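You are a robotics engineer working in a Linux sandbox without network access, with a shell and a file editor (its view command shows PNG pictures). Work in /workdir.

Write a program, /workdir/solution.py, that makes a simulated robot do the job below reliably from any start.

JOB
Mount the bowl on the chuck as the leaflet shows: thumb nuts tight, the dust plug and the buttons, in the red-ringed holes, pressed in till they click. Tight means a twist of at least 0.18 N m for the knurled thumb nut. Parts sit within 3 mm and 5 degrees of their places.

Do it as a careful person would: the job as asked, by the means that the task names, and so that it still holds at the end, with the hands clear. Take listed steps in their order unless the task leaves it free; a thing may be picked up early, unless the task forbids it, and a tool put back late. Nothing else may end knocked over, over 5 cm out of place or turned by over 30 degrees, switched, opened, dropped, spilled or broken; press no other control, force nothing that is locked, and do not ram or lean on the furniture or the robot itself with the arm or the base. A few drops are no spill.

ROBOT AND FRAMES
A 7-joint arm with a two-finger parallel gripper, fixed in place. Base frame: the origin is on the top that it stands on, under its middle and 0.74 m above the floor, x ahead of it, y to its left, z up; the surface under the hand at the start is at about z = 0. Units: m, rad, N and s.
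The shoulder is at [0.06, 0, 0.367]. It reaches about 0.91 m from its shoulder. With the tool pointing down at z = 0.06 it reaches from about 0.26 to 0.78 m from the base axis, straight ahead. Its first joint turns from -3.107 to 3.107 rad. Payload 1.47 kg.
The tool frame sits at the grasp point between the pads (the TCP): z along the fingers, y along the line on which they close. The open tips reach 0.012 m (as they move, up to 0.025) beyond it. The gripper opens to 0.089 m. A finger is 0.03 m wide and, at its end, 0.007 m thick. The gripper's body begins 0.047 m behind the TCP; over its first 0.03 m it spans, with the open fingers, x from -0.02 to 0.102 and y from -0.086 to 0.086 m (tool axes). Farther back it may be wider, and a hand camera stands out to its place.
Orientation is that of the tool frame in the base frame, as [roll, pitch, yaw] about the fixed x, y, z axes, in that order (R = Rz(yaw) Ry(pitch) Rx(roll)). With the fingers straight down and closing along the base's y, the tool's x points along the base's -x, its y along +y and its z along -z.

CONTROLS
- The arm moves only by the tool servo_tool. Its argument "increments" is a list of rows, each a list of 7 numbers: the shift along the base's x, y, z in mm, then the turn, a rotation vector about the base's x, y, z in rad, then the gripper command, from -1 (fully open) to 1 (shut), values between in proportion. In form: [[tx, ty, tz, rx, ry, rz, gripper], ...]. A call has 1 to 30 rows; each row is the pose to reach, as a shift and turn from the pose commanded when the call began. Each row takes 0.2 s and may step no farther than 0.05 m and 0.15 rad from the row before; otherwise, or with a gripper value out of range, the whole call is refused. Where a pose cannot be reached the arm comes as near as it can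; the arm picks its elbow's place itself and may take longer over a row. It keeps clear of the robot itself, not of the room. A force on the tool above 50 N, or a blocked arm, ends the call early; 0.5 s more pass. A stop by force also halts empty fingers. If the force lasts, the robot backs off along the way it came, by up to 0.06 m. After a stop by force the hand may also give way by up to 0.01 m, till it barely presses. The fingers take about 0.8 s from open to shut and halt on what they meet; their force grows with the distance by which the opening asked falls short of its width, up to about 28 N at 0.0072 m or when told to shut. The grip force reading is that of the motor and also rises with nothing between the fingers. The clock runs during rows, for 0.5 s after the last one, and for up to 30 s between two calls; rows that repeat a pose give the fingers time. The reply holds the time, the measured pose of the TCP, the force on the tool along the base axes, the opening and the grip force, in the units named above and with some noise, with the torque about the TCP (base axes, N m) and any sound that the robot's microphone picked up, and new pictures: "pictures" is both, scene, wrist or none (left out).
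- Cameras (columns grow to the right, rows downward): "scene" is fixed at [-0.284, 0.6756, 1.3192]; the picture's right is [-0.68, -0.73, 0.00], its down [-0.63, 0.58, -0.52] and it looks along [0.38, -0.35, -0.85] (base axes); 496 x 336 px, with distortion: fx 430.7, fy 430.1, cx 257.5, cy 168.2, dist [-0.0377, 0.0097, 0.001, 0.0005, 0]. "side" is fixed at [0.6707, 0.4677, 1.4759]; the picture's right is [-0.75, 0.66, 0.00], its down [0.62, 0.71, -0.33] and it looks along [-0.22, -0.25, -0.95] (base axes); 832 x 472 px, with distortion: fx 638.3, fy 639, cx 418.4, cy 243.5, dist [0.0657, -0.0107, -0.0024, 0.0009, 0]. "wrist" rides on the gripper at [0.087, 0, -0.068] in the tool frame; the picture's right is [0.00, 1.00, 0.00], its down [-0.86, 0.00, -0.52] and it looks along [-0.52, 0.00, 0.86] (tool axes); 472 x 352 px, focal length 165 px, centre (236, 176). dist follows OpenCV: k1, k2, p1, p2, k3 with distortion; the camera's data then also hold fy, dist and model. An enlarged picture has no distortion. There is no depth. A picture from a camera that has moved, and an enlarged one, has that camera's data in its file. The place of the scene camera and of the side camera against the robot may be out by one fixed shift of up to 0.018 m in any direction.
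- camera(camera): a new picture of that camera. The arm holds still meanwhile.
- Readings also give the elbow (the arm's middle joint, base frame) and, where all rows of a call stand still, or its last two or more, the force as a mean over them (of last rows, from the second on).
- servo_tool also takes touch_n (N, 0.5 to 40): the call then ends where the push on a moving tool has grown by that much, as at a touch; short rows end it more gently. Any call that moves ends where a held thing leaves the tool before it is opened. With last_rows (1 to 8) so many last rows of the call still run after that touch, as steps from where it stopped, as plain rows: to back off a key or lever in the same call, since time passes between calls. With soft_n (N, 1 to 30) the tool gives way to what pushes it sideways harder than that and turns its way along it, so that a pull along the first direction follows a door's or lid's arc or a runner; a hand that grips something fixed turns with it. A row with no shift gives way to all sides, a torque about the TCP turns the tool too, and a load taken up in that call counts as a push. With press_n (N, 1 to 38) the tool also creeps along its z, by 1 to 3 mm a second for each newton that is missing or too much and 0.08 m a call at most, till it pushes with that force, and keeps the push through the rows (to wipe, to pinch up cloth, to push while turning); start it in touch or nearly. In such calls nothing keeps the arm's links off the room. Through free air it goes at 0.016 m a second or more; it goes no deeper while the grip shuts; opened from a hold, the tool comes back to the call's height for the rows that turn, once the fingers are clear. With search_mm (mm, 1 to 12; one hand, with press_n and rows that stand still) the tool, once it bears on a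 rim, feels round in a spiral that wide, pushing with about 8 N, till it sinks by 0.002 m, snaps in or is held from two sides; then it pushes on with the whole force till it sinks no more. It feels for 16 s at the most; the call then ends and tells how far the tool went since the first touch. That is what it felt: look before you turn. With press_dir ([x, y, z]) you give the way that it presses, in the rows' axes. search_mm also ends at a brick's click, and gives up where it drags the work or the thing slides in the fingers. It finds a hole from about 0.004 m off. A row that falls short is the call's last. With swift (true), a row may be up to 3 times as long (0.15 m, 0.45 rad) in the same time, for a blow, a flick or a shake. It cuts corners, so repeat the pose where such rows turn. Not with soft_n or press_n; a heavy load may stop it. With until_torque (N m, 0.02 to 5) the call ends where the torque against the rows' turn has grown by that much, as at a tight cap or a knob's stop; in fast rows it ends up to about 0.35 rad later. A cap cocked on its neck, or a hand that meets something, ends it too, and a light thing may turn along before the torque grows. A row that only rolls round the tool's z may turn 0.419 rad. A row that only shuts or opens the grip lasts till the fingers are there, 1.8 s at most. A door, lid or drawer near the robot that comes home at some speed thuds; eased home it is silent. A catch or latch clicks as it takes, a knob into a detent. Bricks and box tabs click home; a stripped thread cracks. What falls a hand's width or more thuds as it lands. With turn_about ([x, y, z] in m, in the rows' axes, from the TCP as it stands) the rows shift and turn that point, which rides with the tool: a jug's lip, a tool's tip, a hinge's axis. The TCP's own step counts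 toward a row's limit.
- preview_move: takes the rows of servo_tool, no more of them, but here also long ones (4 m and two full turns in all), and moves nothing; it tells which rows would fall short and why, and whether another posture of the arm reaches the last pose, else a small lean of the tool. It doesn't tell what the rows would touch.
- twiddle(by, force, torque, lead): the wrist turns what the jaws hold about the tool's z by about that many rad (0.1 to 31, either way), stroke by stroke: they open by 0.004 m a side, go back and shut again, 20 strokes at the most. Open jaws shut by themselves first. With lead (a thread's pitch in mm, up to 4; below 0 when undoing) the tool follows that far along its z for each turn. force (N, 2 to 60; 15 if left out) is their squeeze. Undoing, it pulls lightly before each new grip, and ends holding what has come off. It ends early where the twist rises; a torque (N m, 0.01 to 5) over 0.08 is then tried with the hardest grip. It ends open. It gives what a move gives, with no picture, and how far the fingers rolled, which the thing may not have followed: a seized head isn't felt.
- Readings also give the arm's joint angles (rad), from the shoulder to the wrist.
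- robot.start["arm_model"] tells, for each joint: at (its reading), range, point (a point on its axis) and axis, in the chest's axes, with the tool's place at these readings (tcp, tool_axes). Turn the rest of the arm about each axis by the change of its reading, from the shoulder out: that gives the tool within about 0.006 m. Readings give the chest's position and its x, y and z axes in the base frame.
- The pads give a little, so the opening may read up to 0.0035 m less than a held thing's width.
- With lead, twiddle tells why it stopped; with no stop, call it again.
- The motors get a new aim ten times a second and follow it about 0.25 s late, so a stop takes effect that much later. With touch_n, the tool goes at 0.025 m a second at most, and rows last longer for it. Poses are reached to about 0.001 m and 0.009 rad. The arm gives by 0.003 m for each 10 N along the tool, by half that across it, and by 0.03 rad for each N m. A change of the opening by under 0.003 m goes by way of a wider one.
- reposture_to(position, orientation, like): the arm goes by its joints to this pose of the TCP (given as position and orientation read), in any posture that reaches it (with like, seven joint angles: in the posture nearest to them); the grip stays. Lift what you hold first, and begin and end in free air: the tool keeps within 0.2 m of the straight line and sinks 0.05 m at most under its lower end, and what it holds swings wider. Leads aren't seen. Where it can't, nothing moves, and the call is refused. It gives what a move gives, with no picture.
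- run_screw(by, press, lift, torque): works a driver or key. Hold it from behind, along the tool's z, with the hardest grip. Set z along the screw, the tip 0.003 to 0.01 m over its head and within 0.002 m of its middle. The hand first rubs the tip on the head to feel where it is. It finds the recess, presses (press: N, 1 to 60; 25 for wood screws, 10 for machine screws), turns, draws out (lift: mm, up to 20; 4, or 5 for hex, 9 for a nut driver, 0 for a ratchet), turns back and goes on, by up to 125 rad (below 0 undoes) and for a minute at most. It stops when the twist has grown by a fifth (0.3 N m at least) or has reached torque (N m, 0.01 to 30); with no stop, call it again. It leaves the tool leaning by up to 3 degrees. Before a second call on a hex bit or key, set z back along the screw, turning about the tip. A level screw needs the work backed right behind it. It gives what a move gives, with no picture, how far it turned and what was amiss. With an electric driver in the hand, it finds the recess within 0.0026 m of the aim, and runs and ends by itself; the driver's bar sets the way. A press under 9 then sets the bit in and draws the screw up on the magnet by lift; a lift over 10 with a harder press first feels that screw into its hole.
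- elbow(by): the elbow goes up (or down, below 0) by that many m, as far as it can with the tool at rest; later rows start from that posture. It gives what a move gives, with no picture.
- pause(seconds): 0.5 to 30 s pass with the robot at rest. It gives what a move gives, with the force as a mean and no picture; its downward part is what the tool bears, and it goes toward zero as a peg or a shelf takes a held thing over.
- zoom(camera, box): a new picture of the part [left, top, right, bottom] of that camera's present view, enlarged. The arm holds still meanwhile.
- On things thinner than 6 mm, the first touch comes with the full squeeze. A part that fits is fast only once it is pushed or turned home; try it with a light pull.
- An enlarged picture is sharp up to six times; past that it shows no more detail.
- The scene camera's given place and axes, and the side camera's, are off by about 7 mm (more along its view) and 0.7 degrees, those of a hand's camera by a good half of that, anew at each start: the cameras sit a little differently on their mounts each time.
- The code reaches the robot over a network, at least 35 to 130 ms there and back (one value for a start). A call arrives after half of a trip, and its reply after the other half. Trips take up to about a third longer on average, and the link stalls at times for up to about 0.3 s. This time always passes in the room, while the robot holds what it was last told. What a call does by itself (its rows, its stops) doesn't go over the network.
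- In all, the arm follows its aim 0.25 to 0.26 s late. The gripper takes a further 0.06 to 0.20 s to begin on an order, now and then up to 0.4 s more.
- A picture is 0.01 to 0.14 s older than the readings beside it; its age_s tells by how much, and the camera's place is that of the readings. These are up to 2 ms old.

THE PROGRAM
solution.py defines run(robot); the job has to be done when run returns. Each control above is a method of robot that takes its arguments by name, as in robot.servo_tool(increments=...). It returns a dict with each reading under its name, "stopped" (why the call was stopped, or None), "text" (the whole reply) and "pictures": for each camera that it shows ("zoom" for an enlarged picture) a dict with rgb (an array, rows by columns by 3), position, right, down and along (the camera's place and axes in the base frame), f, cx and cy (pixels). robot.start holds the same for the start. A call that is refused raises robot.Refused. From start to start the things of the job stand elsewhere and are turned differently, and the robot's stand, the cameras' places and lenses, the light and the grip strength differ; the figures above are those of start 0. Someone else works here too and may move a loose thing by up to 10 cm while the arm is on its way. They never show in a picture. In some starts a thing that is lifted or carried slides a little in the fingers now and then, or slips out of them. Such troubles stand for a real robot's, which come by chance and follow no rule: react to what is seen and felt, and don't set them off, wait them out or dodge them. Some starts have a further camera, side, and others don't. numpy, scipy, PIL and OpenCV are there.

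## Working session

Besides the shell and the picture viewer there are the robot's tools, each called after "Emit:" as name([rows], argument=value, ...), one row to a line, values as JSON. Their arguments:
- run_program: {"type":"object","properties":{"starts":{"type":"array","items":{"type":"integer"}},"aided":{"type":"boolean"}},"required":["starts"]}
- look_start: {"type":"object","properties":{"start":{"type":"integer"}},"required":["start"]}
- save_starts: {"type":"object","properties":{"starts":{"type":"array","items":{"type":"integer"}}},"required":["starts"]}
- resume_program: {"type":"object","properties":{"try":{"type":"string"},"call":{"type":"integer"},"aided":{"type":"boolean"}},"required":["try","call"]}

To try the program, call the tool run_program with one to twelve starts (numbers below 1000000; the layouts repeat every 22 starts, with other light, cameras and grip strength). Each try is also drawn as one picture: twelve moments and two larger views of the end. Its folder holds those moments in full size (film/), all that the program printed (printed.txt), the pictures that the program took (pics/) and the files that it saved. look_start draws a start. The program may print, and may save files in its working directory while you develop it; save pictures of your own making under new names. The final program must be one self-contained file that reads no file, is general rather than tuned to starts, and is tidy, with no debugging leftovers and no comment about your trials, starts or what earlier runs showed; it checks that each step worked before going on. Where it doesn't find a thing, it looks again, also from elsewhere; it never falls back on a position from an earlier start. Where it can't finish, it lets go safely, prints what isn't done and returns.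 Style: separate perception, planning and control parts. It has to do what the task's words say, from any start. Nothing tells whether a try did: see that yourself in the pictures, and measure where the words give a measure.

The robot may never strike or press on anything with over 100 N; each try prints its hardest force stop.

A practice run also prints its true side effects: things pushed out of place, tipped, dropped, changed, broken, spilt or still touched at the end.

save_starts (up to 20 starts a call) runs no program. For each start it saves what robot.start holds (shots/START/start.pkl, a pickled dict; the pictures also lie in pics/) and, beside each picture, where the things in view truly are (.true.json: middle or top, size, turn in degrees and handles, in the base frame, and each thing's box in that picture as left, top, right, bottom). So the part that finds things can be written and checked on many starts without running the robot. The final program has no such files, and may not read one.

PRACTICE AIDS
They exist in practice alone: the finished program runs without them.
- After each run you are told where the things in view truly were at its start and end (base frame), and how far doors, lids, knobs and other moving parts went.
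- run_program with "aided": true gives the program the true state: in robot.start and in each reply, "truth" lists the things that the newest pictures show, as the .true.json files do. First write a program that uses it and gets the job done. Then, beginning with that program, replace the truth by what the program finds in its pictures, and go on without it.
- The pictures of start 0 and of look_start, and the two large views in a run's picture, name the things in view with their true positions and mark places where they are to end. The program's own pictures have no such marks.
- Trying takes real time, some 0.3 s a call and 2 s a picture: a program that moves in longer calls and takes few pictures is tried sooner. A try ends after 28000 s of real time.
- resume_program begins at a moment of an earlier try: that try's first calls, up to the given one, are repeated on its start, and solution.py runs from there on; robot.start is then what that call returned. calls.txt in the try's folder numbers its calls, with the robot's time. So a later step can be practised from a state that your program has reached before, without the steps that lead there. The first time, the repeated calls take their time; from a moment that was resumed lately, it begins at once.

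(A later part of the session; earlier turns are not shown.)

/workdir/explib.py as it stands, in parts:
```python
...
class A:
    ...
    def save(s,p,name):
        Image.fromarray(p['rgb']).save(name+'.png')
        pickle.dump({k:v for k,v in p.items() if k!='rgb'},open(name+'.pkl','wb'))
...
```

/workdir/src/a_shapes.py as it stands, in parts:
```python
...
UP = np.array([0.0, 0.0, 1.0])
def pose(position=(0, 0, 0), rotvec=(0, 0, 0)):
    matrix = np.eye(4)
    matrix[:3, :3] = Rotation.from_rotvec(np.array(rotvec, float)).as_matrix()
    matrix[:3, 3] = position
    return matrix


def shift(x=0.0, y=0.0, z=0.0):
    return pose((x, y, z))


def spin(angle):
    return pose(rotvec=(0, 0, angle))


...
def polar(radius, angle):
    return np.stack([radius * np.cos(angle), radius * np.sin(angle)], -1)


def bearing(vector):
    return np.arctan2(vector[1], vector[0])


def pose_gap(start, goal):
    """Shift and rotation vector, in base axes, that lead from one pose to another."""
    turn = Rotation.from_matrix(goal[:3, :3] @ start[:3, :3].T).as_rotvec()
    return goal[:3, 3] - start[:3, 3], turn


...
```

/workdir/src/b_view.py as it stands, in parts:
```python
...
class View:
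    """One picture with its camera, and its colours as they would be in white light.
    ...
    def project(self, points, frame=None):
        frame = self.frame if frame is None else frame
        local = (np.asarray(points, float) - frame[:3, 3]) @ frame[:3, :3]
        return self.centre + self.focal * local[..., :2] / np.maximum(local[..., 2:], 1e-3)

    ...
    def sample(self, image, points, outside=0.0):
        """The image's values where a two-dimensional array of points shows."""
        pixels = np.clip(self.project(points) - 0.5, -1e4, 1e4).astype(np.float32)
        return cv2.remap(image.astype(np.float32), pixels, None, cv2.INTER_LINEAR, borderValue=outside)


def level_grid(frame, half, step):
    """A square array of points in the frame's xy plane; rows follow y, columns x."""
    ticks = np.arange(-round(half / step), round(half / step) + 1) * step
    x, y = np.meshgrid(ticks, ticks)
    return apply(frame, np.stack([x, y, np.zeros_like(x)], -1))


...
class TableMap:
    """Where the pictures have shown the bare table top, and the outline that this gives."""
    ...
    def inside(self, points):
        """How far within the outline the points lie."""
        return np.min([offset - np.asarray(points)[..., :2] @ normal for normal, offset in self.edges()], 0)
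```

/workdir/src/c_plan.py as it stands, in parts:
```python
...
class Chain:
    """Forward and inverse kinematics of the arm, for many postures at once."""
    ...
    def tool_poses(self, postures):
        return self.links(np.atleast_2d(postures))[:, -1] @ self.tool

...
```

Emit:
run_program(starts=[0,1,2,4,6,7,10,12,14,16], aided=true)

```text
start 0: the program ran to its end; ended at 86 s after 81 calls; force stops 0; side effects: none; picture: runs/017_start0/film.png
truly, at the start (base frame, m): bowl jaw middle [0.204, 0.254, 0.005], turned -17.0 degrees; bowl jaw middle [0.185, 0.52, 0.005], turned 105.0 degrees; bowl jaw middle [0.435, 0.308, 0.005], turned 25.0 degrees; bowl jaw middle [0.383, 0.496, 0.005], turned 95.0 degrees; upturned cherry bowl middle [0.497, -0.313, 0.035], turned -35.0 degrees; red dust plug middle [-0.014, -0.23, 0.02], turned 70.0 degrees; knurled thumb nut middle [0.478, 0.127, 0.009], turned -75.0 degrees; rubber button middle [0.337, -0.069, 0.015], turned -163.0 degrees; rubber button middle [0.506, 0.011, 0.015], turned -42.0 degrees; knurled thumb nut middle [0.53, 0.07, 0.009], turned -31.0 degrees; rubber button middle [0.205, -0.433, 0.015], turned 33.0 degrees; knurled thumb nut middle [0.491, -0.064, 0.009], turned -159.0 degrees; rubber button middle [0.145, -0.051, 0.015], turned 46.0 degrees; rubber button middle [0.407, -0.122, 0.015], turned -85.0 degrees; knurled thumb nut middle [0.557, 0.006, 0.009], turned 42.0 degrees; rubber button middle [0.159, -0.22, 0.015], turned -168.0 degrees
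truly, at the end (base frame, m): bowl jaw middle [0.204, 0.254, 0.005], turned -17.0 degrees; bowl jaw middle [0.185, 0.52, 0.005], turned 105.0 degrees; bowl jaw middle [0.435, 0.308, 0.005], turned 25.0 degrees; bowl jaw middle [0.383, 0.496, 0.005], turned 95.0 degrees; upturned cherry bowl middle [0.497, -0.313, 0.035], turned -35.0 degrees; red dust plug middle [-0.014, -0.23, 0.02], turned 70.0 degrees; knurled thumb nut middle [0.478, 0.127, 0.009], turned -75.0 degrees; rubber button middle [0.337, -0.069, 0.015], turned -163.0 degrees; rubber button middle [0.506, 0.011, 0.015], turned -42.0 degrees; knurled thumb nut middle [0.53, 0.07, 0.009], turned -31.0 degrees; rubber button middle [0.165, -0.381, 0.015], turned -69.0 degrees; rubber button middle [0.205, -0.433, 0.015], turned 33.0 degrees; knurled thumb nut middle [0.491, -0.064, 0.009], turned -159.0 degrees; rubber button middle [0.145, -0.051, 0.015], turned 46.0 degrees; rubber button middle [0.407, -0.122, 0.015], turned -85.0 degrees; knurled thumb nut middle [0.557, 0.006, 0.009], turned 42.0 degrees
views 20 chuck [0.33  0.065 0.016] 0.8403389
leaflet 0.6675000190734863 0.33750003576278687 0.4050000309944153 0.19499999284744263 90.0
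dq [ 0.1952 -0.0028 -0.0002  2.6012 -0.0001  0.5431 -0.5999] [-0.216 -0.002  0.41   2.601  0.     0.546 -0.606] None
dq [-0.3763 -0.0207 -0.0002  2.6791 -0.0001  0.4831 -2.6323] [-0.108 -0.021 -0.269  2.677 -0.009  0.489 -2.625] None
41 shots 17 things

start 1: the program ran to its end; ended at 89 s after 82 calls; force stops 0; side effects: none; picture: runs/017_start1/film.png
truly, at the start (base frame, m): bowl jaw middle [0.224, 0.166, 0.005], turned 123.0 degrees; bowl jaw middle [0.333, 0.393, 0.005], turned -84.0 degrees; bowl jaw middle [0.438, 0.159, 0.005], turned -71.0 degrees; bowl jaw middle [0.486, 0.36, 0.005], turned -1.0 degrees; upturned cherry bowl middle [0.433, -0.341, 0.035], turned -98.0 degrees; red dust plug middle [0.399, -0.202, 0.02], turned -26.0 degrees; knurled thumb nut middle [0.624, -0.31, 0.009], turned -10.0 degrees; rubber button middle [0.458, -0.15, 0.015], turned -125.0 degrees; rubber button middle [0.087, -0.511, 0.015], turned -81.0 degrees; knurled thumb nut middle [0.464, -0.015, 0.009], turned 164.0 degrees; rubber button middle [0.075, -0.324, 0.015], turned 10.0 degrees; rubber button middle [0.305, -0.333, 0.015], turned 102.0 degrees; knurled thumb nut middle [0.355, -0.567, 0.009], turned -19.0 degrees; rubber button middle [0.506, -0.207, 0.015], turned -59.0 degrees; rubber button middle [0.552, -0.283, 0.015], turned 148.0 degrees; knurled thumb nut middle [0.582, -0.212, 0.009], turned 21.0 degrees
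truly, at the end (base frame, m): bowl jaw middle [0.224, 0.166, 0.005], turned 123.0 degrees; bowl jaw middle [0.333, 0.393, 0.005], turned -84.0 degrees; bowl jaw middle [0.438, 0.159, 0.005], turned -71.0 degrees; bowl jaw middle [0.486, 0.36, 0.005], turned -1.0 degrees; upturned cherry bowl middle [0.433, -0.341, 0.035], turned -98.0 degrees; red dust plug middle [0.399, -0.202, 0.02], turned -26.0 degrees; knurled thumb nut middle [0.624, -0.31, 0.009], turned -10.0 degrees; rubber button middle [0.458, -0.15, 0.015], turned -125.0 degrees; rubber button middle [0.087, -0.511, 0.015], turned -81.0 degrees; knurled thumb nut middle [0.464, -0.015, 0.009], turned 164.0 degrees; rubber button middle [0.075, -0.324, 0.015], turned 10.0 degrees; rubber button middle [0.305, -0.333, 0.015], turned 102.0 degrees; knurled thumb nut middle [0.355, -0.567, 0.009], turned -19.0 degrees; rubber button middle [0.506, -0.207, 0.015], turned -59.0 degrees; rubber button middle [0.552, -0.283, 0.015], turned 148.0 degrees; knurled thumb nut middle [0.582, -0.212, 0.009], turned 21.0 degrees
views 18 chuck [ 0.33  -0.08   0.016] 0.86754966
leaflet 0.6974999904632568 0.13499999046325684 0.47999998927116394 0.21500003337860107 90.0
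40 shots 16 things

start 2: the program ran to its end; ended at 91 s after 86 calls; force stops 0; side effects: none; picture: runs/017_start2/film.png
truly, at the start (base frame, m): bowl jaw middle [0.227, 0.09, 0.005], turned -21.0 degrees; bowl jaw middle [0.212, 0.271, 0.005], turned -150.0 degrees; bowl jaw middle [0.389, 0.083, 0.005], turned -92.0 degrees; bowl jaw middle [0.401, 0.313, 0.005], turned -177.0 degrees; upturned cherry bowl middle [0.388, -0.52, 0.035], turned -85.0 degrees; red dust plug middle [0.385, -0.272, 0.02], turned 43.0 degrees; knurled thumb nut middle [0.42, -0.085, 0.009], turned 160.0 degrees; rubber button middle [0.258, -0.465, 0.015], turned -7.0 degrees; rubber button middle [0.188, -0.327, 0.015], turned 140.0 degrees; knurled thumb nut middle [0.457, -0.374, 0.009], turned -151.0 degrees; rubber button middle [0.375, -0.337, 0.015], turned -109.0 degrees; rubber button middle [0.215, -0.659, 0.015], turned -75.0 degrees; knurled thumb nut middle [0.521, -0.356, 0.009], turned 76.0 degrees; rubber button middle [0.374, -0.404, 0.015], turned -78.0 degrees; rubber button middle [0.026, -0.457, 0.015], turned 10.0 degrees; knurled thumb nut middle [0.583, -0.424, 0.009], turned 139.0 degrees
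truly, at the end (base frame, m): bowl jaw middle [0.227, 0.09, 0.005], turned -21.0 degrees; bowl jaw middle [0.212, 0.271, 0.005], turned -150.0 degrees; bowl jaw middle [0.389, 0.083, 0.005], turned -92.0 degrees; bowl jaw middle [0.401, 0.313, 0.005], turned -177.0 degrees; upturned cherry bowl middle [0.388, -0.52, 0.035], turned -85.0 degrees; red dust plug middle [0.385, -0.272, 0.02], turned 43.0 degrees; knurled thumb nut middle [0.42, -0.085, 0.009], turned 160.0 degrees; rubber button middle [0.258, -0.465, 0.015], turned -7.0 degrees; rubber button middle [0.188, -0.327, 0.015], turned 140.0 degrees; knurled thumb nut middle [0.457, -0.374, 0.009], turned -151.0 degrees; rubber button middle [0.375, -0.337, 0.015], turned -109.0 degrees; rubber button middle [0.215, -0.659, 0.015], turned -75.0 degrees; knurled thumb nut middle [0.521, -0.356, 0.009], turned 76.0 degrees; rubber button middle [0.374, -0.404, 0.015], turned -78.0 degrees; rubber button middle [0.026, -0.457, 0.015], turned 10.0 degrees; knurled thumb nut middle [0.583, -0.424, 0.009], turned 139.0 degrees
views 20 chuck [ 0.28  -0.18   0.016] 0.8843402
leaflet 0.6299999952316284 0.06749999523162842 0.4449999928474426 0.21000003814697266 90.0
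no chuck view 0
43 shots 16 things

start 4: the program ran to its end; ended at 81 s after 81 calls; force stops 0; side effects: none; picture: runs/017_start4/film.png
truly, at the start (base frame, m): bowl jaw middle [0.189, 0.222, 0.005], turned -91.0 degrees; bowl jaw middle [0.079, 0.43, 0.005], turned -43.0 degrees; bowl jaw middle [0.406, 0.259, 0.005], turned -137.0 degrees; bowl jaw middle [0.362, 0.437, 0.005], turned -91.0 degrees; upturned cherry bowl middle [0.42, -0.27, 0.035], turned -90.0 degrees; red dust plug middle [0.2, -0.414, 0.02], turned 121.0 degrees; knurled thumb nut middle [0.639, -0.235, 0.009], turned 152.0 degrees; rubber button middle [0.354, -0.128, 0.015], turned -177.0 degrees; rubber button middle [0.052, -0.25, 0.015], turned 88.0 degrees; knurled thumb nut middle [0.493, -0.026, 0.009], turned -97.0 degrees; rubber button middle [0.147, -0.088, 0.015], turned -26.0 degrees; rubber button middle [0.358, -0.083, 0.015], turned 32.0 degrees; knurled thumb nut middle [0.493, 0.036, 0.009], turned 50.0 degrees; rubber button middle [0.267, -0.403, 0.015], turned 90.0 degrees; rubber button middle [0.439, -0.024, 0.009], turned 40.0 degrees; knurled thumb nut middle [0.53, 0.144, 0.009], turned -64.0 degrees
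truly, at the end (base frame, m): bowl jaw middle [0.189, 0.222, 0.005], turned -91.0 degrees; bowl jaw middle [0.079, 0.43, 0.005], turned -43.0 degrees; bowl jaw middle [0.406, 0.259, 0.005], turned -137.0 degrees; bowl jaw middle [0.362, 0.437, 0.005], turned -91.0 degrees; upturned cherry bowl middle [0.42, -0.27, 0.035], turned -90.0 degrees; red dust plug middle [0.2, -0.414, 0.02], turned 121.0 degrees; knurled thumb nut middle [0.639, -0.235, 0.009], turned 152.0 degrees; rubber button middle [0.354, -0.128, 0.015], turned -177.0 degrees; rubber button middle [0.052, -0.25, 0.015], turned 88.0 degrees; knurled thumb nut middle [0.493, -0.026, 0.009], turned -97.0 degrees; rubber button middle [0.147, -0.088, 0.015], turned -26.0 degrees; rubber button middle [0.358, -0.083, 0.015], turned 32.0 degrees; knurled thumb nut middle [0.493, 0.036, 0.009], turned 50.0 degrees; rubber button middle [0.267, -0.403, 0.015], turned 90.0 degrees; rubber button middle [0.439, -0.024, 0.009], turned 40.0 degrees; knurled thumb nut middle [0.53, 0.144, 0.009], turned -64.0 degrees
views 18 chuck [0.325 0.065 0.016] 0.9030062
leaflet 0.690000057220459 0.2874999940395355 0.4050000011920929 0.1899999976158142 90.0
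dq [ 1.4285 -0.0658  0.0003  2.6087 -0.      0.5987 -0.5979] [ 1.23  -0.066  0.197  2.609  0.026  0.597 -0.623] None
dq [ 0.5199  0.0062  0.0339  2.3677 -0.0021  0.7687 -0.136 ] [ 0.925  0.007 -0.37   2.368  0.003  0.768 -0.143] None
42 shots 16 things

start 6: the program ran to its end; ended at 88 s after 81 calls; force stops 0; side effects: none; picture: runs/017_start6/film.png
truly, at the start (base frame, m): bowl jaw middle [0.158, 0.303, 0.005], turned 38.0 degrees; bowl jaw middle [0.185, 0.538, 0.005], turned -18.0 degrees; bowl jaw middle [0.39, 0.382, 0.005], turned 176.0 degrees; bowl jaw middle [0.381, 0.571, 0.005], turned -55.0 degrees; upturned cherry bowl middle [0.407, -0.17, 0.035], turned -88.0 degrees; red dust plug middle [0.511, 0.261, 0.02], turned -161.0 degrees; knurled thumb nut middle [0.151, 0.033, 0.009], turned -172.0 degrees; rubber button middle [0.074, -0.26, 0.015], turned 128.0 degrees; rubber button middle [0.534, -0.003, 0.015], turned -70.0 degrees; knurled thumb nut middle [0.459, 0.234, 0.009], turned 21.0 degrees; rubber button middle [0.346, -0.028, 0.015], turned -131.0 degrees; rubber button middle [0.311, -0.297, 0.015], turned 89.0 degrees; knurled thumb nut middle [0.417, 0.051, 0.009], turned -71.0 degrees; rubber button middle [0.358, -0.312, 0.015], turned 6.0 degrees; rubber button middle [0.533, -0.183, 0.015], turned -18.0 degrees; knurled thumb nut middle [0.643, 0.022, 0.009], turned -48.0 degrees
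truly, at the end (base frame, m): bowl jaw middle [0.158, 0.303, 0.005], turned 38.0 degrees; bowl jaw middle [0.185, 0.538, 0.005], turned -18.0 degrees; bowl jaw middle [0.39, 0.382, 0.005], turned 176.0 degrees; bowl jaw middle [0.381, 0.571, 0.005], turned -55.0 degrees; upturned cherry bowl middle [0.407, -0.17, 0.035], turned -88.0 degrees; red dust plug middle [0.511, 0.261, 0.02], turned -161.0 degrees; knurled thumb nut middle [0.151, 0.033, 0.009], turned -172.0 degrees; rubber button middle [0.074, -0.26, 0.015], turned 128.0 degrees; rubber button middle [0.534, -0.003, 0.015], turned -70.0 degrees; knurled thumb nut middle [0.459, 0.234, 0.009], turned 21.0 degrees; rubber button middle [0.346, -0.028, 0.015], turned -131.0 degrees; rubber button middle [0.311, -0.297, 0.015], turned 89.0 degrees; knurled thumb nut middle [0.417, 0.051, 0.009], turned -71.0 degrees; rubber button middle [0.358, -0.312, 0.015], turned 6.0 degrees; rubber button middle [0.533, -0.183, 0.015], turned -18.0 degrees; knurled thumb nut middle [0.643, 0.022, 0.009], turned -48.0 degrees
views 18 chuck [0.325 0.165 0.016] 0.8676956
leaflet 0.672592282295227 0.308338463306427 0.20523905754089355 0.43349817395210266 3.1798267364501953
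dq [-0.2287 -0.0145  0.0001  2.6731  0.0002  0.4833 -2.6313] [ 0.072 -0.016 -0.304  2.674 -0.003  0.483 -2.63 ] None
dq [-0.0895 -0.0181  0.0001  2.8993  0.0004  0.2606 -1.9922] [ 0.124 -0.017 -0.22   2.899 -0.016  0.258 -1.986] None
dq [-0.534  -0.0373 -0.0001  2.5823  0.0002  0.5967  1.9213] [-0.403 -0.037 -0.134  2.581 -0.005  0.597  1.92 ] None
dq [ 0.1482 -0.0739  0.1831  2.6233 -0.3637  0.6771 -0.771 ] [ 0.253 -0.072  0.077  2.621 -0.382  0.679 -0.754] None
40 shots 16 things

start 7: the program ran to its end; ended at 100 s after 88 calls; force stops 0; side effects: none; picture: runs/017_start7/film.png
truly, at the start (base frame, m): bowl jaw middle [0.178, 0.312, 0.005], turned 28.0 degrees; bowl jaw middle [0.158, 0.497, 0.005], turned 158.0 degrees; bowl jaw middle [0.365, 0.357, 0.005], turned -1.0 degrees; bowl jaw middle [0.456, 0.553, 0.005], turned -98.0 degrees; upturned cherry bowl middle [0.564, -0.326, 0.035], turned -117.0 degrees; red dust plug middle [0.216, -0.064, 0.013], turned 153.0 degrees; knurled thumb nut middle [0.451, 0.174, 0.009], turned 9.0 degrees; rubber button middle [0.065, -0.313, 0.015], turned 77.0 degrees; rubber button middle [0.396, -0.277, 0.015], turned 81.0 degrees; knurled thumb nut middle [0.465, -0.07, 0.009], turned 25.0 degrees; rubber button middle [0.435, -0.183, 0.015], turned -145.0 degrees; rubber button middle [0.213, -0.008, 0.015], turned -137.0 degrees; knurled thumb nut middle [0.387, 0.226, 0.009], turned -91.0 degrees; rubber button middle [0.137, -0.233, 0.015], turned -48.0 degrees; rubber button middle [0.36, -0.113, 0.015], turned 164.0 degrees; knurled thumb nut middle [0.548, 0.015, 0.009], turned 83.0 degrees
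truly, at the end (base frame, m): bowl jaw middle [0.178, 0.312, 0.005], turned 28.0 degrees; bowl jaw middle [0.158, 0.497, 0.005], turned 158.0 degrees; bowl jaw middle [0.365, 0.357, 0.005], turned -1.0 degrees; bowl jaw middle [0.456, 0.553, 0.005], turned -98.0 degrees; upturned cherry bowl middle [0.564, -0.326, 0.035], turned -117.0 degrees; red dust plug middle [0.216, -0.064, 0.013], turned 153.0 degrees; knurled thumb nut middle [0.451, 0.174, 0.009], turned 9.0 degrees; rubber button middle [0.065, -0.313, 0.015], turned 77.0 degrees; rubber button middle [0.396, -0.277, 0.015], turned 81.0 degrees; knurled thumb nut middle [0.465, -0.07, 0.009], turned 25.0 degrees; rubber button middle [0.435, -0.183, 0.015], turned -145.0 degrees; rubber button middle [0.213, -0.008, 0.015], turned -137.0 degrees; knurled thumb nut middle [0.387, 0.226, 0.009], turned -91.0 degrees; rubber button middle [0.137, -0.233, 0.015], turned -48.0 degrees; rubber button middle [0.36, -0.113, 0.015], turned 164.0 degrees; knurled thumb nut middle [0.548, 0.015, 0.009], turned 83.0 degrees
views 20 chuck [0.33  0.07  0.016] 0.8295447
leaflet 0.6745693683624268 0.3265657126903534 0.42619574069976807 0.22924065589904785 88.45184326171875
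dq [-1.5619  0.0463  0.0003  2.8124  0.0001  0.283   1.9931] [-1.365  0.047 -0.188  2.812  0.03   0.288  1.976] None
dq [-0.6893  0.0038  0.0003  2.6501  0.0001  0.4877  0.0004] [-0.908  0.002  0.218  2.649 -0.003  0.489  0.003] None
42 shots 16 things

start 10: the program ran to its end; ended at 89 s after 74 calls; force stops 0; side effects: none; picture: runs/017_start10/film.png
truly, at the start (base frame, m): bowl jaw middle [0.009, 0.29, 0.005], turned 91.0 degrees; bowl jaw middle [-0.239, 0.184, 0.005], turned -49.0 degrees; bowl jaw middle [0.001, 0.48, 0.005], turned 84.0 degrees; bowl jaw middle [-0.238, 0.437, 0.005], turned 54.0 degrees; upturned cherry bowl middle [0.532, 0.506, 0.035], turned 179.0 degrees; red dust plug middle [0.427, 0.059, 0.02], turned 57.0 degrees; knurled thumb nut middle [0.38, 0.409, 0.009], turned 80.0 degrees; rubber button middle [0.488, 0.087, 0.015], turned -162.0 degrees; rubber button middle [0.353, 0.452, 0.015], turned -163.0 degrees; knurled thumb nut middle [0.285, 0.53, 0.009], turned 161.0 degrees; rubber button middle [0.598, 0.155, 0.015], turned -55.0 degrees; rubber button middle [0.39, 0.308, 0.015], turned -110.0 degrees; knurled thumb nut middle [0.348, 0.611, 0.009], turned 128.0 degrees; rubber button middle [0.5, 0.352, 0.015], turned -48.0 degrees; rubber button middle [0.334, 0.527, 0.015], turned -11.0 degrees; knurled thumb nut middle [0.319, 0.467, 0.009], turned -76.0 degrees
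truly, at the end (base frame, m): bowl jaw middle [0.009, 0.29, 0.005], turned 91.0 degrees; bowl jaw middle [-0.239, 0.184, 0.005], turned -49.0 degrees; bowl jaw middle [0.001, 0.48, 0.005], turned 84.0 degrees; bowl jaw middle [-0.238, 0.437, 0.005], turned 54.0 degrees; upturned cherry bowl middle [0.532, 0.506, 0.035], turned 179.0 degrees; red dust plug middle [0.427, 0.059, 0.02], turned 57.0 degrees; knurled thumb nut middle [0.38, 0.409, 0.009], turned 80.0 degrees; rubber button middle [0.488, 0.087, 0.015], turned -162.0 degrees; rubber button middle [0.353, 0.452, 0.015], turned -163.0 degrees; knurled thumb nut middle [0.285, 0.53, 0.009], turned 161.0 degrees; rubber button middle [0.598, 0.155, 0.015], turned -55.0 degrees; rubber button middle [0.39, 0.308, 0.015], turned -110.0 degrees; knurled thumb nut middle [0.348, 0.611, 0.009], turned 128.0 degrees; rubber button middle [0.5, 0.352, 0.015], turned -48.0 degrees; rubber button middle [0.334, 0.527, 0.015], turned -11.0 degrees; knurled thumb nut middle [0.319, 0.467, 0.009], turned -76.0 degrees
views 10 chuck [0.23  0.33  0.016] 0.9115447
leaflet 0.06000000238418579 0.6875 0.1950000524520874 0.4300000071525574 90.0
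dq [ 0.8455  0.0976  0.0251  2.1935  0.1521  1.0075 -2.5158] [ 0.995  0.098 -0.127  2.194  0.168  1.009 -2.527] None
dq [ 1.793  -0.0951  0.0003  2.7723 -0.0001  0.4645 -0.4515] [ 1.634 -0.094  0.166  2.77   0.028  0.469 -0.469] None
no route
no route
35 shots 16 things

start 12: the program ran to its end; ended at 83 s after 76 calls; force stops 0; side effects: none; picture: runs/017_start12/film.png
truly, at the start (base frame, m): bowl jaw middle [0.078, 0.278, 0.005], turned 45.0 degrees; bowl jaw middle [0.202, 0.458, 0.005], turned 54.0 degrees; bowl jaw middle [0.078, 0.606, 0.005], turned -34.0 degrees; upturned cherry bowl middle [0.658, -0.027, 0.035], turned -108.0 degrees; red dust plug middle [0.363, -0.189, 0.02], turned -12.0 degrees; knurled thumb nut middle [0.209, 0.083, 0.009], turned 71.0 degrees; rubber button middle [0.156, 0.016, 0.015], turned 129.0 degrees; rubber button middle [0.586, -0.211, 0.015], turned -23.0 degrees; knurled thumb nut middle [0.482, 0.157, 0.009], turned -100.0 degrees; rubber button middle [0.423, 0.032, 0.015], turned 60.0 degrees; rubber button middle [0.312, 0.053, 0.009], turned 49.0 degrees; knurled thumb nut middle [0.372, 0.081, 0.009], turned -3.0 degrees; rubber button middle [0.47, 0.315, 0.015], turned -127.0 degrees; rubber button middle [0.507, -0.226, 0.015], turned -105.0 degrees; knurled thumb nut middle [0.52, 0.075, 0.009], turned 106.0 degrees; rubber button middle [0.39, 0.255, 0.015], turned 178.0 degrees
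truly, at the end (base frame, m): bowl jaw middle [0.078, 0.278, 0.005], turned 45.0 degrees; bowl jaw middle [0.202, 0.458, 0.005], turned 54.0 degrees; bowl jaw middle [0.078, 0.606, 0.005], turned -34.0 degrees; upturned cherry bowl middle [0.658, -0.027, 0.035], turned -108.0 degrees; red dust plug middle [0.363, -0.189, 0.02], turned -12.0 degrees; knurled thumb nut middle [0.209, 0.083, 0.009], turned 71.0 degrees; rubber button middle [0.156, 0.016, 0.015], turned 129.0 degrees; rubber button middle [0.586, -0.211, 0.015], turned -23.0 degrees; knurled thumb nut middle [0.482, 0.157, 0.009], turned -100.0 degrees; rubber button middle [0.423, 0.032, 0.015], turned 60.0 degrees; rubber button middle [0.312, 0.053, 0.009], turned 49.0 degrees; knurled thumb nut middle [0.372, 0.081, 0.009], turned -3.0 degrees; rubber button middle [0.47, 0.315, 0.015], turned -127.0 degrees; rubber button middle [0.507, -0.226, 0.015], turned -105.0 degrees; knurled thumb nut middle [0.52, 0.075, 0.009], turned 106.0 degrees; rubber button middle [0.39, 0.255, 0.015], turned 178.0 degrees
views 16 chuck [0.255 0.21  0.016] 0.8169137
leaflet 0.2862500548362732 0.6712499856948853 0.18738332390785217 0.459619402885437 45.0
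dq [ 0.2165 -0.0626  0.0005  2.9934 -0.0003  0.2108 -1.4898] [ 0.108 -0.065  0.124  2.991  0.03   0.213 -1.506] None
dq [-0.5619  0.1289 -0.      2.6662 -0.0001  0.3465  2.4961] [-0.454  0.129 -0.103  2.667  0.044  0.346  2.464] None
38 shots 17 things

start 14: the program ran to its end; ended at 68 s after 66 calls; force stops 0; side effects: none; picture: runs/017_start14/film.png
truly, at the start (base frame, m): bowl jaw middle [0.217, 0.121, 0.005], turned 87.0 degrees; bowl jaw middle [0.074, 0.274, 0.005], turned 81.0 degrees; bowl jaw middle [0.186, 0.459, 0.005], turned -1.0 degrees; bowl jaw middle [-0.031, 0.469, 0.005], turned -6.0 degrees; upturned cherry bowl middle [0.7, 0.545, 0.035], turned 72.0 degrees; red dust plug middle [0.453, 0.626, 0.02], turned -176.0 degrees; knurled thumb nut middle [0.654, 0.372, 0.009], turned -148.0 degrees; rubber button middle [0.621, 0.025, 0.015], turned 76.0 degrees; rubber button middle [0.841, 0.202, 0.015], turned 51.0 degrees; knurled thumb nut middle [0.373, 0.619, 0.009], turned -49.0 degrees; rubber button middle [0.533, 0.39, 0.015], turned 51.0 degrees; rubber button middle [0.578, 0.044, 0.015], turned 8.0 degrees; knurled thumb nut middle [0.485, 0.563, 0.009], turned -98.0 degrees; rubber button middle [0.607, -0.021, 0.015], turned 115.0 degrees; rubber button middle [0.551, 0.106, 0.015], turned 40.0 degrees; knurled thumb nut middle [0.411, 0.454, 0.009], turned 80.0 degrees
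truly, at the end (base frame, m): bowl jaw middle [0.217, 0.121, 0.005], turned 87.0 degrees; bowl jaw middle [0.074, 0.274, 0.005], turned 81.0 degrees; bowl jaw middle [0.186, 0.459, 0.005], turned -1.0 degrees; bowl jaw middle [-0.031, 0.469, 0.005], turned -6.0 degrees; upturned cherry bowl middle [0.7, 0.545, 0.035], turned 72.0 degrees; red dust plug middle [0.453, 0.626, 0.02], turned -176.0 degrees; knurled thumb nut middle [0.654, 0.372, 0.009], turned -148.0 degrees; rubber button middle [0.621, 0.025, 0.015], turned 76.0 degrees; rubber button middle [0.841, 0.202, 0.015], turned 51.0 degrees; knurled thumb nut middle [0.373, 0.619, 0.009], turned -49.0 degrees; rubber button middle [0.533, 0.39, 0.015], turned 51.0 degrees; rubber button middle [0.578, 0.044, 0.015], turned 8.0 degrees; knurled thumb nut middle [0.485, 0.563, 0.009], turned -98.0 degrees; rubber button middle [0.607, -0.021, 0.015], turned 115.0 degrees; rubber button middle [0.551, 0.106, 0.015], turned 40.0 degrees; knurled thumb nut middle [0.411, 0.454, 0.009], turned 80.0 degrees
views 12 chuck [0.335 0.335 0.016] 0.85529214
leaflet 0.10499997437000275 0.6749999523162842 0.3999999463558197 0.22999998927116394 -0.0
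34 shots 16 things

start 16: the program ran to its end; ended at 84 s after 81 calls; force stops 0; side effects: none; picture: runs/017_start16/film.png
truly, at the start (base frame, m): bowl jaw middle [0.242, 0.182, 0.005], turned -12.0 degrees; bowl jaw middle [0.14, 0.374, 0.005], turned -126.0 degrees; bowl jaw middle [0.41, 0.165, 0.005], turned 80.0 degrees; bowl jaw middle [0.39, 0.377, 0.005], turned -68.0 degrees; upturned cherry bowl middle [0.38, -0.331, 0.035], turned -4.0 degrees; red dust plug middle [0.5, -0.066, 0.02], turned -2.0 degrees; knurled thumb nut middle [0.068, -0.262, 0.009], turned -47.0 degrees; rubber button middle [0.262, -0.188, 0.015], turned 98.0 degrees; rubber button middle [0.283, -0.493, 0.015], turned -29.0 degrees; knurled thumb nut middle [0.509, -0.127, 0.009], turned 134.0 degrees; rubber button middle [0.003, -0.363, 0.015], turned 82.0 degrees; rubber button middle [0.222, -0.54, 0.015], turned -15.0 degrees; knurled thumb nut middle [0.575, -0.305, 0.009], turned -112.0 degrees; rubber button middle [0.082, -0.448, 0.015], turned 143.0 degrees; rubber button middle [0.133, -0.138, 0.015], turned -68.0 degrees; knurled thumb nut middle [0.421, 0.034, 0.009], turned -165.0 degrees
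truly, at the end (base frame, m): bowl jaw middle [0.242, 0.182, 0.005], turned -12.0 degrees; bowl jaw middle [0.14, 0.374, 0.005], turned -126.0 degrees; bowl jaw middle [0.41, 0.165, 0.005], turned 80.0 degrees; bowl jaw middle [0.39, 0.377, 0.005], turned -68.0 degrees; upturned cherry bowl middle [0.38, -0.331, 0.035], turned -4.0 degrees; red dust plug middle [0.5, -0.066, 0.02], turned -2.0 degrees; knurled thumb nut middle [0.068, -0.262, 0.009], turned -47.0 degrees; rubber button middle [0.262, -0.188, 0.015], turned 98.0 degrees; rubber button middle [0.283, -0.493, 0.015], turned -29.0 degrees; knurled thumb nut middle [0.509, -0.127, 0.009], turned 134.0 degrees; rubber button middle [0.003, -0.363, 0.015], turned 82.0 degrees; rubber button middle [0.222, -0.54, 0.015], turned -15.0 degrees; knurled thumb nut middle [0.575, -0.305, 0.009], turned -112.0 degrees; rubber button middle [0.082, -0.448, 0.015], turned 143.0 degrees; rubber button middle [0.133, -0.138, 0.015], turned -68.0 degrees; rubber button middle [0.011, -0.303, 0.015], turned 4.0 degrees
views 20 chuck [ 0.28  -0.03   0.016] 0.7824438
leaflet 0.6225000023841858 0.1899999976158142 0.44999998807907104 0.21500003337860107 90.0
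no chuck view 0
dq [ 1.4436  0.0835  0.0002  2.5539 -0.0002  0.5043 -1.4162] [ 1.33   0.086  0.112  2.55  -0.012  0.508 -1.414] None
41 shots 16 things
```

```bash
cd /workdir && cat > dset.py <<'EOF'
import pickle,time,glob,sys
from PIL import Image
exec(''.join(open(f).read() for f in sorted(glob.glob('src/[abc]_*.py'))))
np.set_printoptions(precision=4,suppress=True,linewidth=170)
SETS={int(f.split('start')[1].split('/')[0]):f for f in glob.glob('runs/01[678]_start*/data.pkl')}
def load(s):
    D=pickle.load(open(SETS[s],'rb')); D['cast']=View(D['start']['pictures']['wrist']).cast; return D
def sheet(ims,cols,name='tmp/m.png',size=None):
    if size: ims=[cv2.resize(i,size,interpolation=cv2.INTER_AREA) for i in ims]
    ims=list(ims)+[ims[0]*0]*(-len(ims)%cols)
    Image.fromarray(np.vstack([np.hstack(ims[i:i+cols]) for i in range(0,len(ims),cols)])).save(name)
EOF
cat > t1.py <<'EOF'
from dset import *
ims=[]
for s in sorted(SETS):
    D=load(s); ch=Chain(D['start'])
    e=np.array([np.r_[pose_gap(ch.tool_poses(q)[0],T)] for tag,p,T,w,q in D['shots']]); print(s,'fk err mm',(e[:,:3].mean(0)*1e3).round(1),(e[:,:3].std(0)*1e3).round(1),'mrad',(e[:,3:].std(0)*1e3).round(1))
    for tag,p,T,w,q in D['shots']:
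        if tag[0]=='part' and tag[1]['tilt']!=0:
            im=p['rgb'][46:306,106:366].copy(); cv2.putText(im,'%d t%d'%(s,tag[1]['tilt']),(2,14),0,.5,(255,255,0)); ims.append(im)
sheet(ims,6)
EOF
python t1.py
```

```text
0 fk err mm [-0.1 -0.1  0. ] [0.3 0.3 0.3] mrad [0.9 0.9 1.2]
1 fk err mm [-0.1  0.1 -0.2] [0.3 0.3 0.4] mrad [0.9 0.8 1.2]
2 fk err mm [ 0.1  0.2 -0.4] [0.3 0.3 0.3] mrad [1.1 1.  1.5]
4 fk err mm [-0.1 -0.1  0. ] [0.3 0.3 0.4] mrad [0.9 0.8 1. ]
5 fk err mm [0.1 0.1 0.1] [0.3 0.3 0.4] mrad [1.1 1.  1.2]
6 fk err mm [-0.2  0.  -0.2] [0.3 0.4 0.3] mrad [1.  1.  1.4]
7 fk err mm [ 0.1  0.1 -0. ] [0.3 0.3 0.2] mrad [1.  0.9 1. ]
10 fk err mm [-0.3 -0.1 -0.1] [0.3 0.4 0.4] mrad [1.1 0.9 1.5]
12 fk err mm [-0.3  0.2 -0.2] [0.4 0.3 0.4] mrad [1.  1.1 1.3]
14 fk err mm [0.1 0.  0.1] [0.3 0.3 0.4] mrad [1.1 1.  1.1]
16 fk err mm [-0.1  0.2 -0. ] [0.3 0.3 0.3] mrad [1.2 0.8 1.3]
```

View /workdir/tmp/m.png

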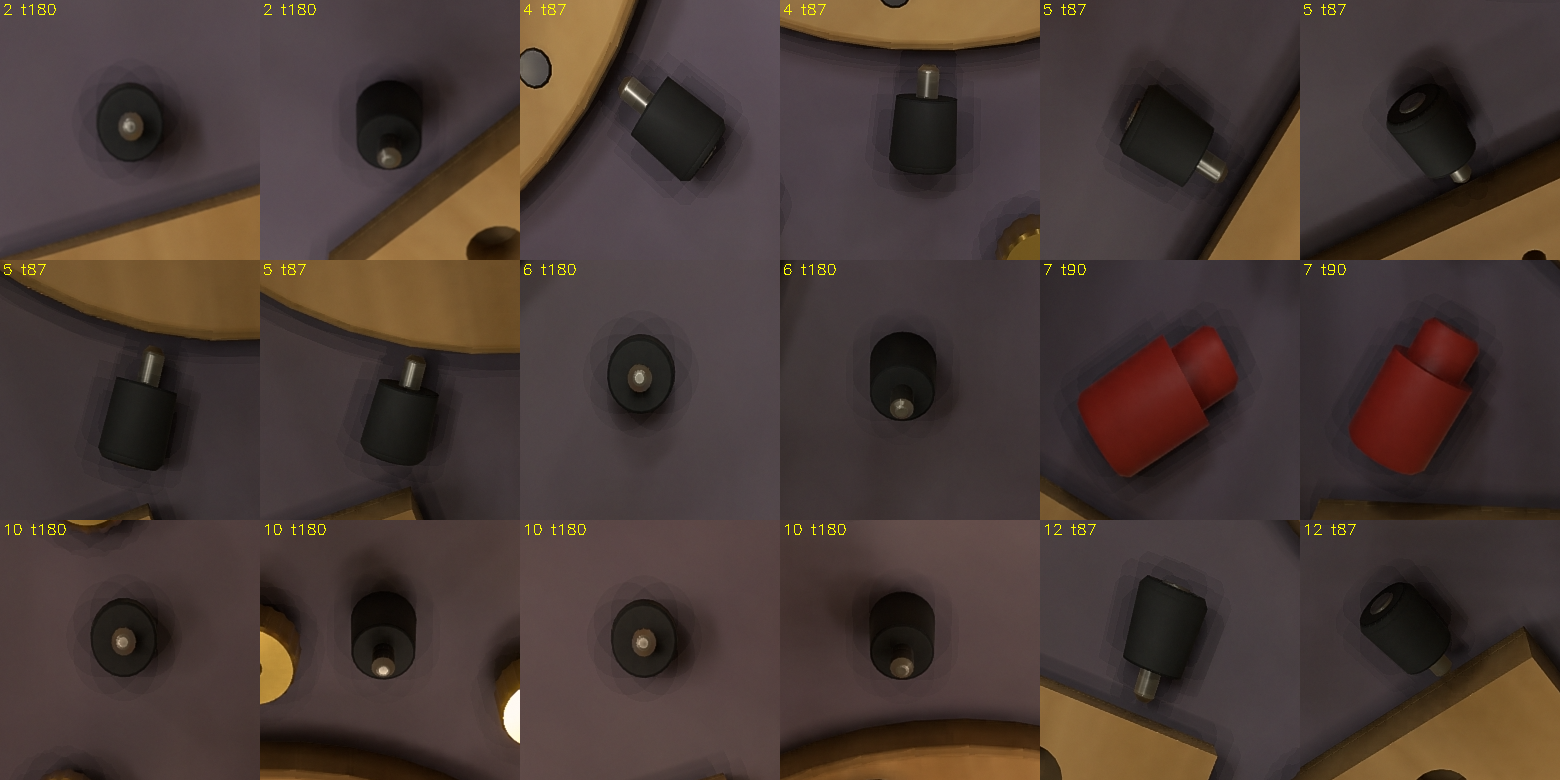

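```bash
cd /workdir && cat > t1.py <<'EOF'
from dset import *
CH={0:(.33,.065),1:(.33,-.08),2:(.28,-.18),4:(.325,.065),5:(.325,-.025),6:(.325,.165),7:(.33,.07),10:(.23,.33),12:(.255,.21),14:(.335,.335),16:(.28,-.03)}
if __name__=='__main__':
  ims=[]
  for s in (1,5,6,10,12,16):
    D=load(s); n=0
    for tag,p,T,w,q in D['shots']:
        if tag=='chuck' and n<5:
            v=View(p,D['cast']); P=level_grid(shift(*CH[s],.0165),.14,.001); ims.append(v.sample(v.rgb,P).astype(np.uint8)); n+=1
  sheet(ims,6)
EOF
python t1.py
```

```text
(no output)
```

View /workdir/tmp/m.png

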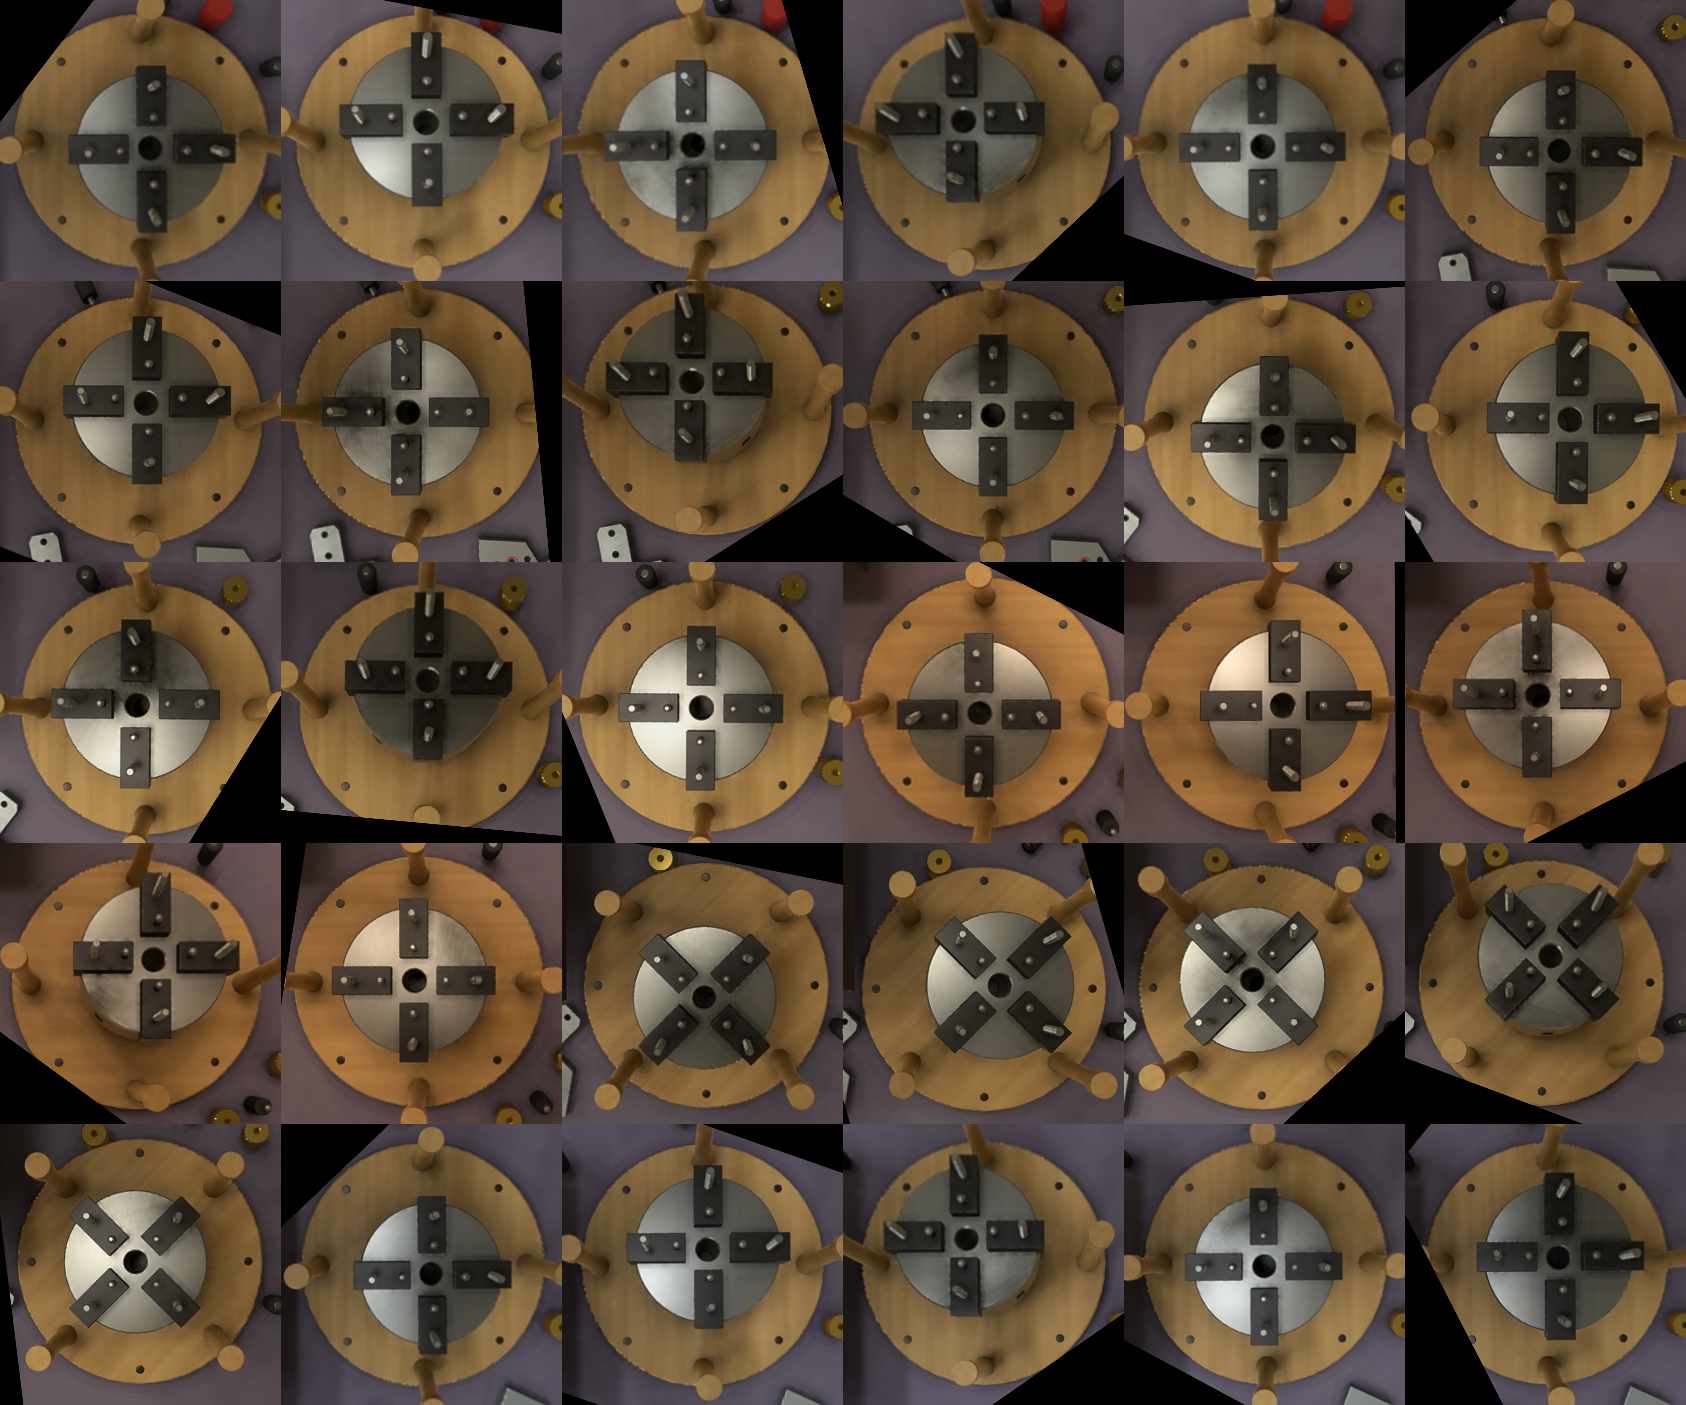

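```bash
cd /workdir && cat > src/b_view2.py <<'EOF'


def spots(view, image, frame, radius, leeway, least=0.6):
    """Round spots, in which the image is higher than around them, in the frame's xy plane.

    Gives (likeness, middle) of those within the leeway of the frame's origin, the best first."""
    step, margin = radius / 8, 13
    points = level_grid(frame, leeway + margin * step, step)
    ticks = np.arange(-margin, margin + 1)
    disc = np.clip((9 - np.hypot(*np.meshgrid(ticks, ticks))) / 2, 0, 1).astype(np.float32)
    likeness = cv2.matchTemplate(view.sample(image, points), disc, cv2.TM_CCOEFF_NORMED)
    shown = view.sample(~view.hidden, points) > 0.99
    shown = cv2.erode(shown.astype(np.uint8), np.ones((19, 19)))[margin:-margin, margin:-margin] > 0
    peaks = (likeness == cv2.dilate(likeness, np.ones((9, 9)))) & (likeness > least) & shown
    found = []
    for row, column in np.argwhere(peaks[1:-1, 1:-1]) + 1:
        across, along = likeness[row, column - 1:column + 2], likeness[row - 1:row + 2, column]
        offset = [(a - c) / (2 * (a - 2 * b + c) - 1e-9) * step for a, b, c in (across, along)]
        found.append((likeness[row, column], points[row + margin, column + margin] + frame[:3, :2] @ offset))
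    return sorted(found, key=lambda spot: -spot[0])


def find_chuck(views, table):
    """The rough middle of the chuck's round wooden board, or None."""
    points = table.points + BOARD_TOP * UP
    seen = np.sum([view.sample(~view.hidden, points) for view in views], 0)
    wood = np.sum([view.sample((view.blue < -0.35) & (view.red > 0.15), points) for view in views], 0)
    wood = wood / np.maximum(seen, 1) * (table.inside(points) > 0)
    radius = np.linalg.norm(level_grid(shift(), 0.16, table.STEP), axis=-1)
    board, around = (radius > 0.07) & (radius < 0.12), (radius > 0.13) & (radius < 0.15)
    score = cv2.filter2D(wood, -1, board / board.sum() - around / around.sum())
    return points[np.unravel_index(score.argmax(), score.shape)][:2] if score.max() > 0.55 else None


def calibrate(views, middle):
    """Fits the chuck's pose and the hand camera's seat to the screw heads on the chuck's board.

    Gives the chuck's frame (x along a slide) and the correction of the camera, or None."""
    sightings = []
    for view in views:
        metal = view.rgb[..., 2].astype(float) - view.rgb[..., 0]
        for _, point in spots(view, metal, shift(*middle, BOARD_TOP), SCREW_HEAD, 0.13, 0.7):
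            if abs(np.linalg.norm(point[:2] - middle) - SCREW_CIRCLE) < 0.016:
                sightings.append((view, view.project(point), bearing(point[:2] - middle)))
    if len(sightings) < 10:
        return None
    angles = np.array([angle for *_, angle in sightings])
    first = np.angle(np.exp(4j * angles).sum()) / 4
    quarters = np.round((angles - first) / (np.pi / 2)) * np.pi / 2

    def misfit(values):
        seat = pose(values[:3], values[3:6])
        heads = np.c_[values[6:8] + polar(SCREW_CIRCLE+values[10], values[9] + quarters), np.full(len(angles), values[8])]
        errors = [view.project(head, view.given @ seat) - pixel for (view, pixel, _), head in zip(sightings, heads)]
        return np.r_[np.ravel(errors), values[:6] * 10, (values[8] - BOARD_TOP) * WZ, values[10]*WR]

    fit = least_squares(misfit, [0, 0, 0, 0, 0, 0, *middle, BOARD_TOP, first,0], loss="cauchy", f_scale=0.5,
                        x_scale=0.001)
    errors = np.linalg.norm(fit.fun[:2 * len(angles)].reshape(-1, 2), axis=1)
    print(len(errors),(errors<.8).sum(),'rms %.2f'%np.sqrt(np.mean(errors[errors<.8]**2)),(fit.x[:9]*1000).round(1),np.degrees(fit.x[9]).round(2),(fit.x[10]*1000).round(2))
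    if (errors < 0.8).sum() < 10:
        return None
    return shift(*fit.x[6:8]) @ spin(fit.x[9] - np.pi / 4), pose(fit.x[:3], fit.x[3:6])
BOARD_TOP=.016; SCREW_HEAD=.004; SCREW_CIRCLE=.11; WZ=10;WR=1
EOF
cat > t2.py <<'EOF'
from dset import *
import dset
for s in sorted(SETS):
    D=load(s); S=[View(p,D['cast']) for tag,p,*_ in D['shots'] if tag=='survey']; tm=TableMap(S+[View(p) for p in D['start']['pictures'].values()])
    m=find_chuck(S,tm); V=[View(p,D['cast']) for tag,p,*_ in D['shots'] if tag=='chuck']
    print(s,end=' '); C,seat=calibrate(V,m)
EOF
python t2.py
```

```text
0 27 24 rms 0.16 [  1.3   5.1   2.2  -2.2   1.5  -1.7 328.9  71.3  17.1] 44.99 0.22
1 24 23 rms 0.20 [ -0.5   0.2   4.    2.8   5.3  -1.2 330.6 -78.8  16.9] 44.83 0.64
2 22 19 rms 0.21 [  -0.6   -0.7    4.3    4.4   -0.4    8.6  279.3 -180.7   16.8] 44.44 0.14
4 26 24 rms 0.11 [ -3.7   2.4  -2.4  -2.7  -2.4  -0.7 330.5  69.3  16.8] 45.06 -0.03
5 24 24 rms 0.17 [ -2.2  -2.3  -3.9   5.5  -1.8  -7.8 328.8 -30.1  16.3] -44.54 0.89
6 26 23 rms 0.30 [  4.8  -1.3   7.7  -1.3 -10.1  -6.  329.4 168.9  16.1] -44.49 -1.61
7 27 24 rms 0.28 [  2.7  -0.1  -3.3   3.5   3.7  -8.2 329.2  69.8  16.8] 44.88 0.29
10 25 23 rms 0.19 [  0.9   1.3   0.1  -1.5   3.5   2.2 228.9 330.7  17.4] 44.85 0.54
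12 28 24 rms 0.25 [  1.4   2.3  -4.4   2.1  17.3 -18.7 254.7 211.2  16.6] 1.3 0.17
14 24 23 rms 0.16 [  2.2   0.3   5.8   3.8  -6.1  10.4 330.4 330.3  17.1] -45.25 -0.29
16 19 19 rms 0.14 [ -0.1   1.7  -7.2  -0.2  -1.    2.8 280.5 -30.5  17. ] 44.38 -0.06
```

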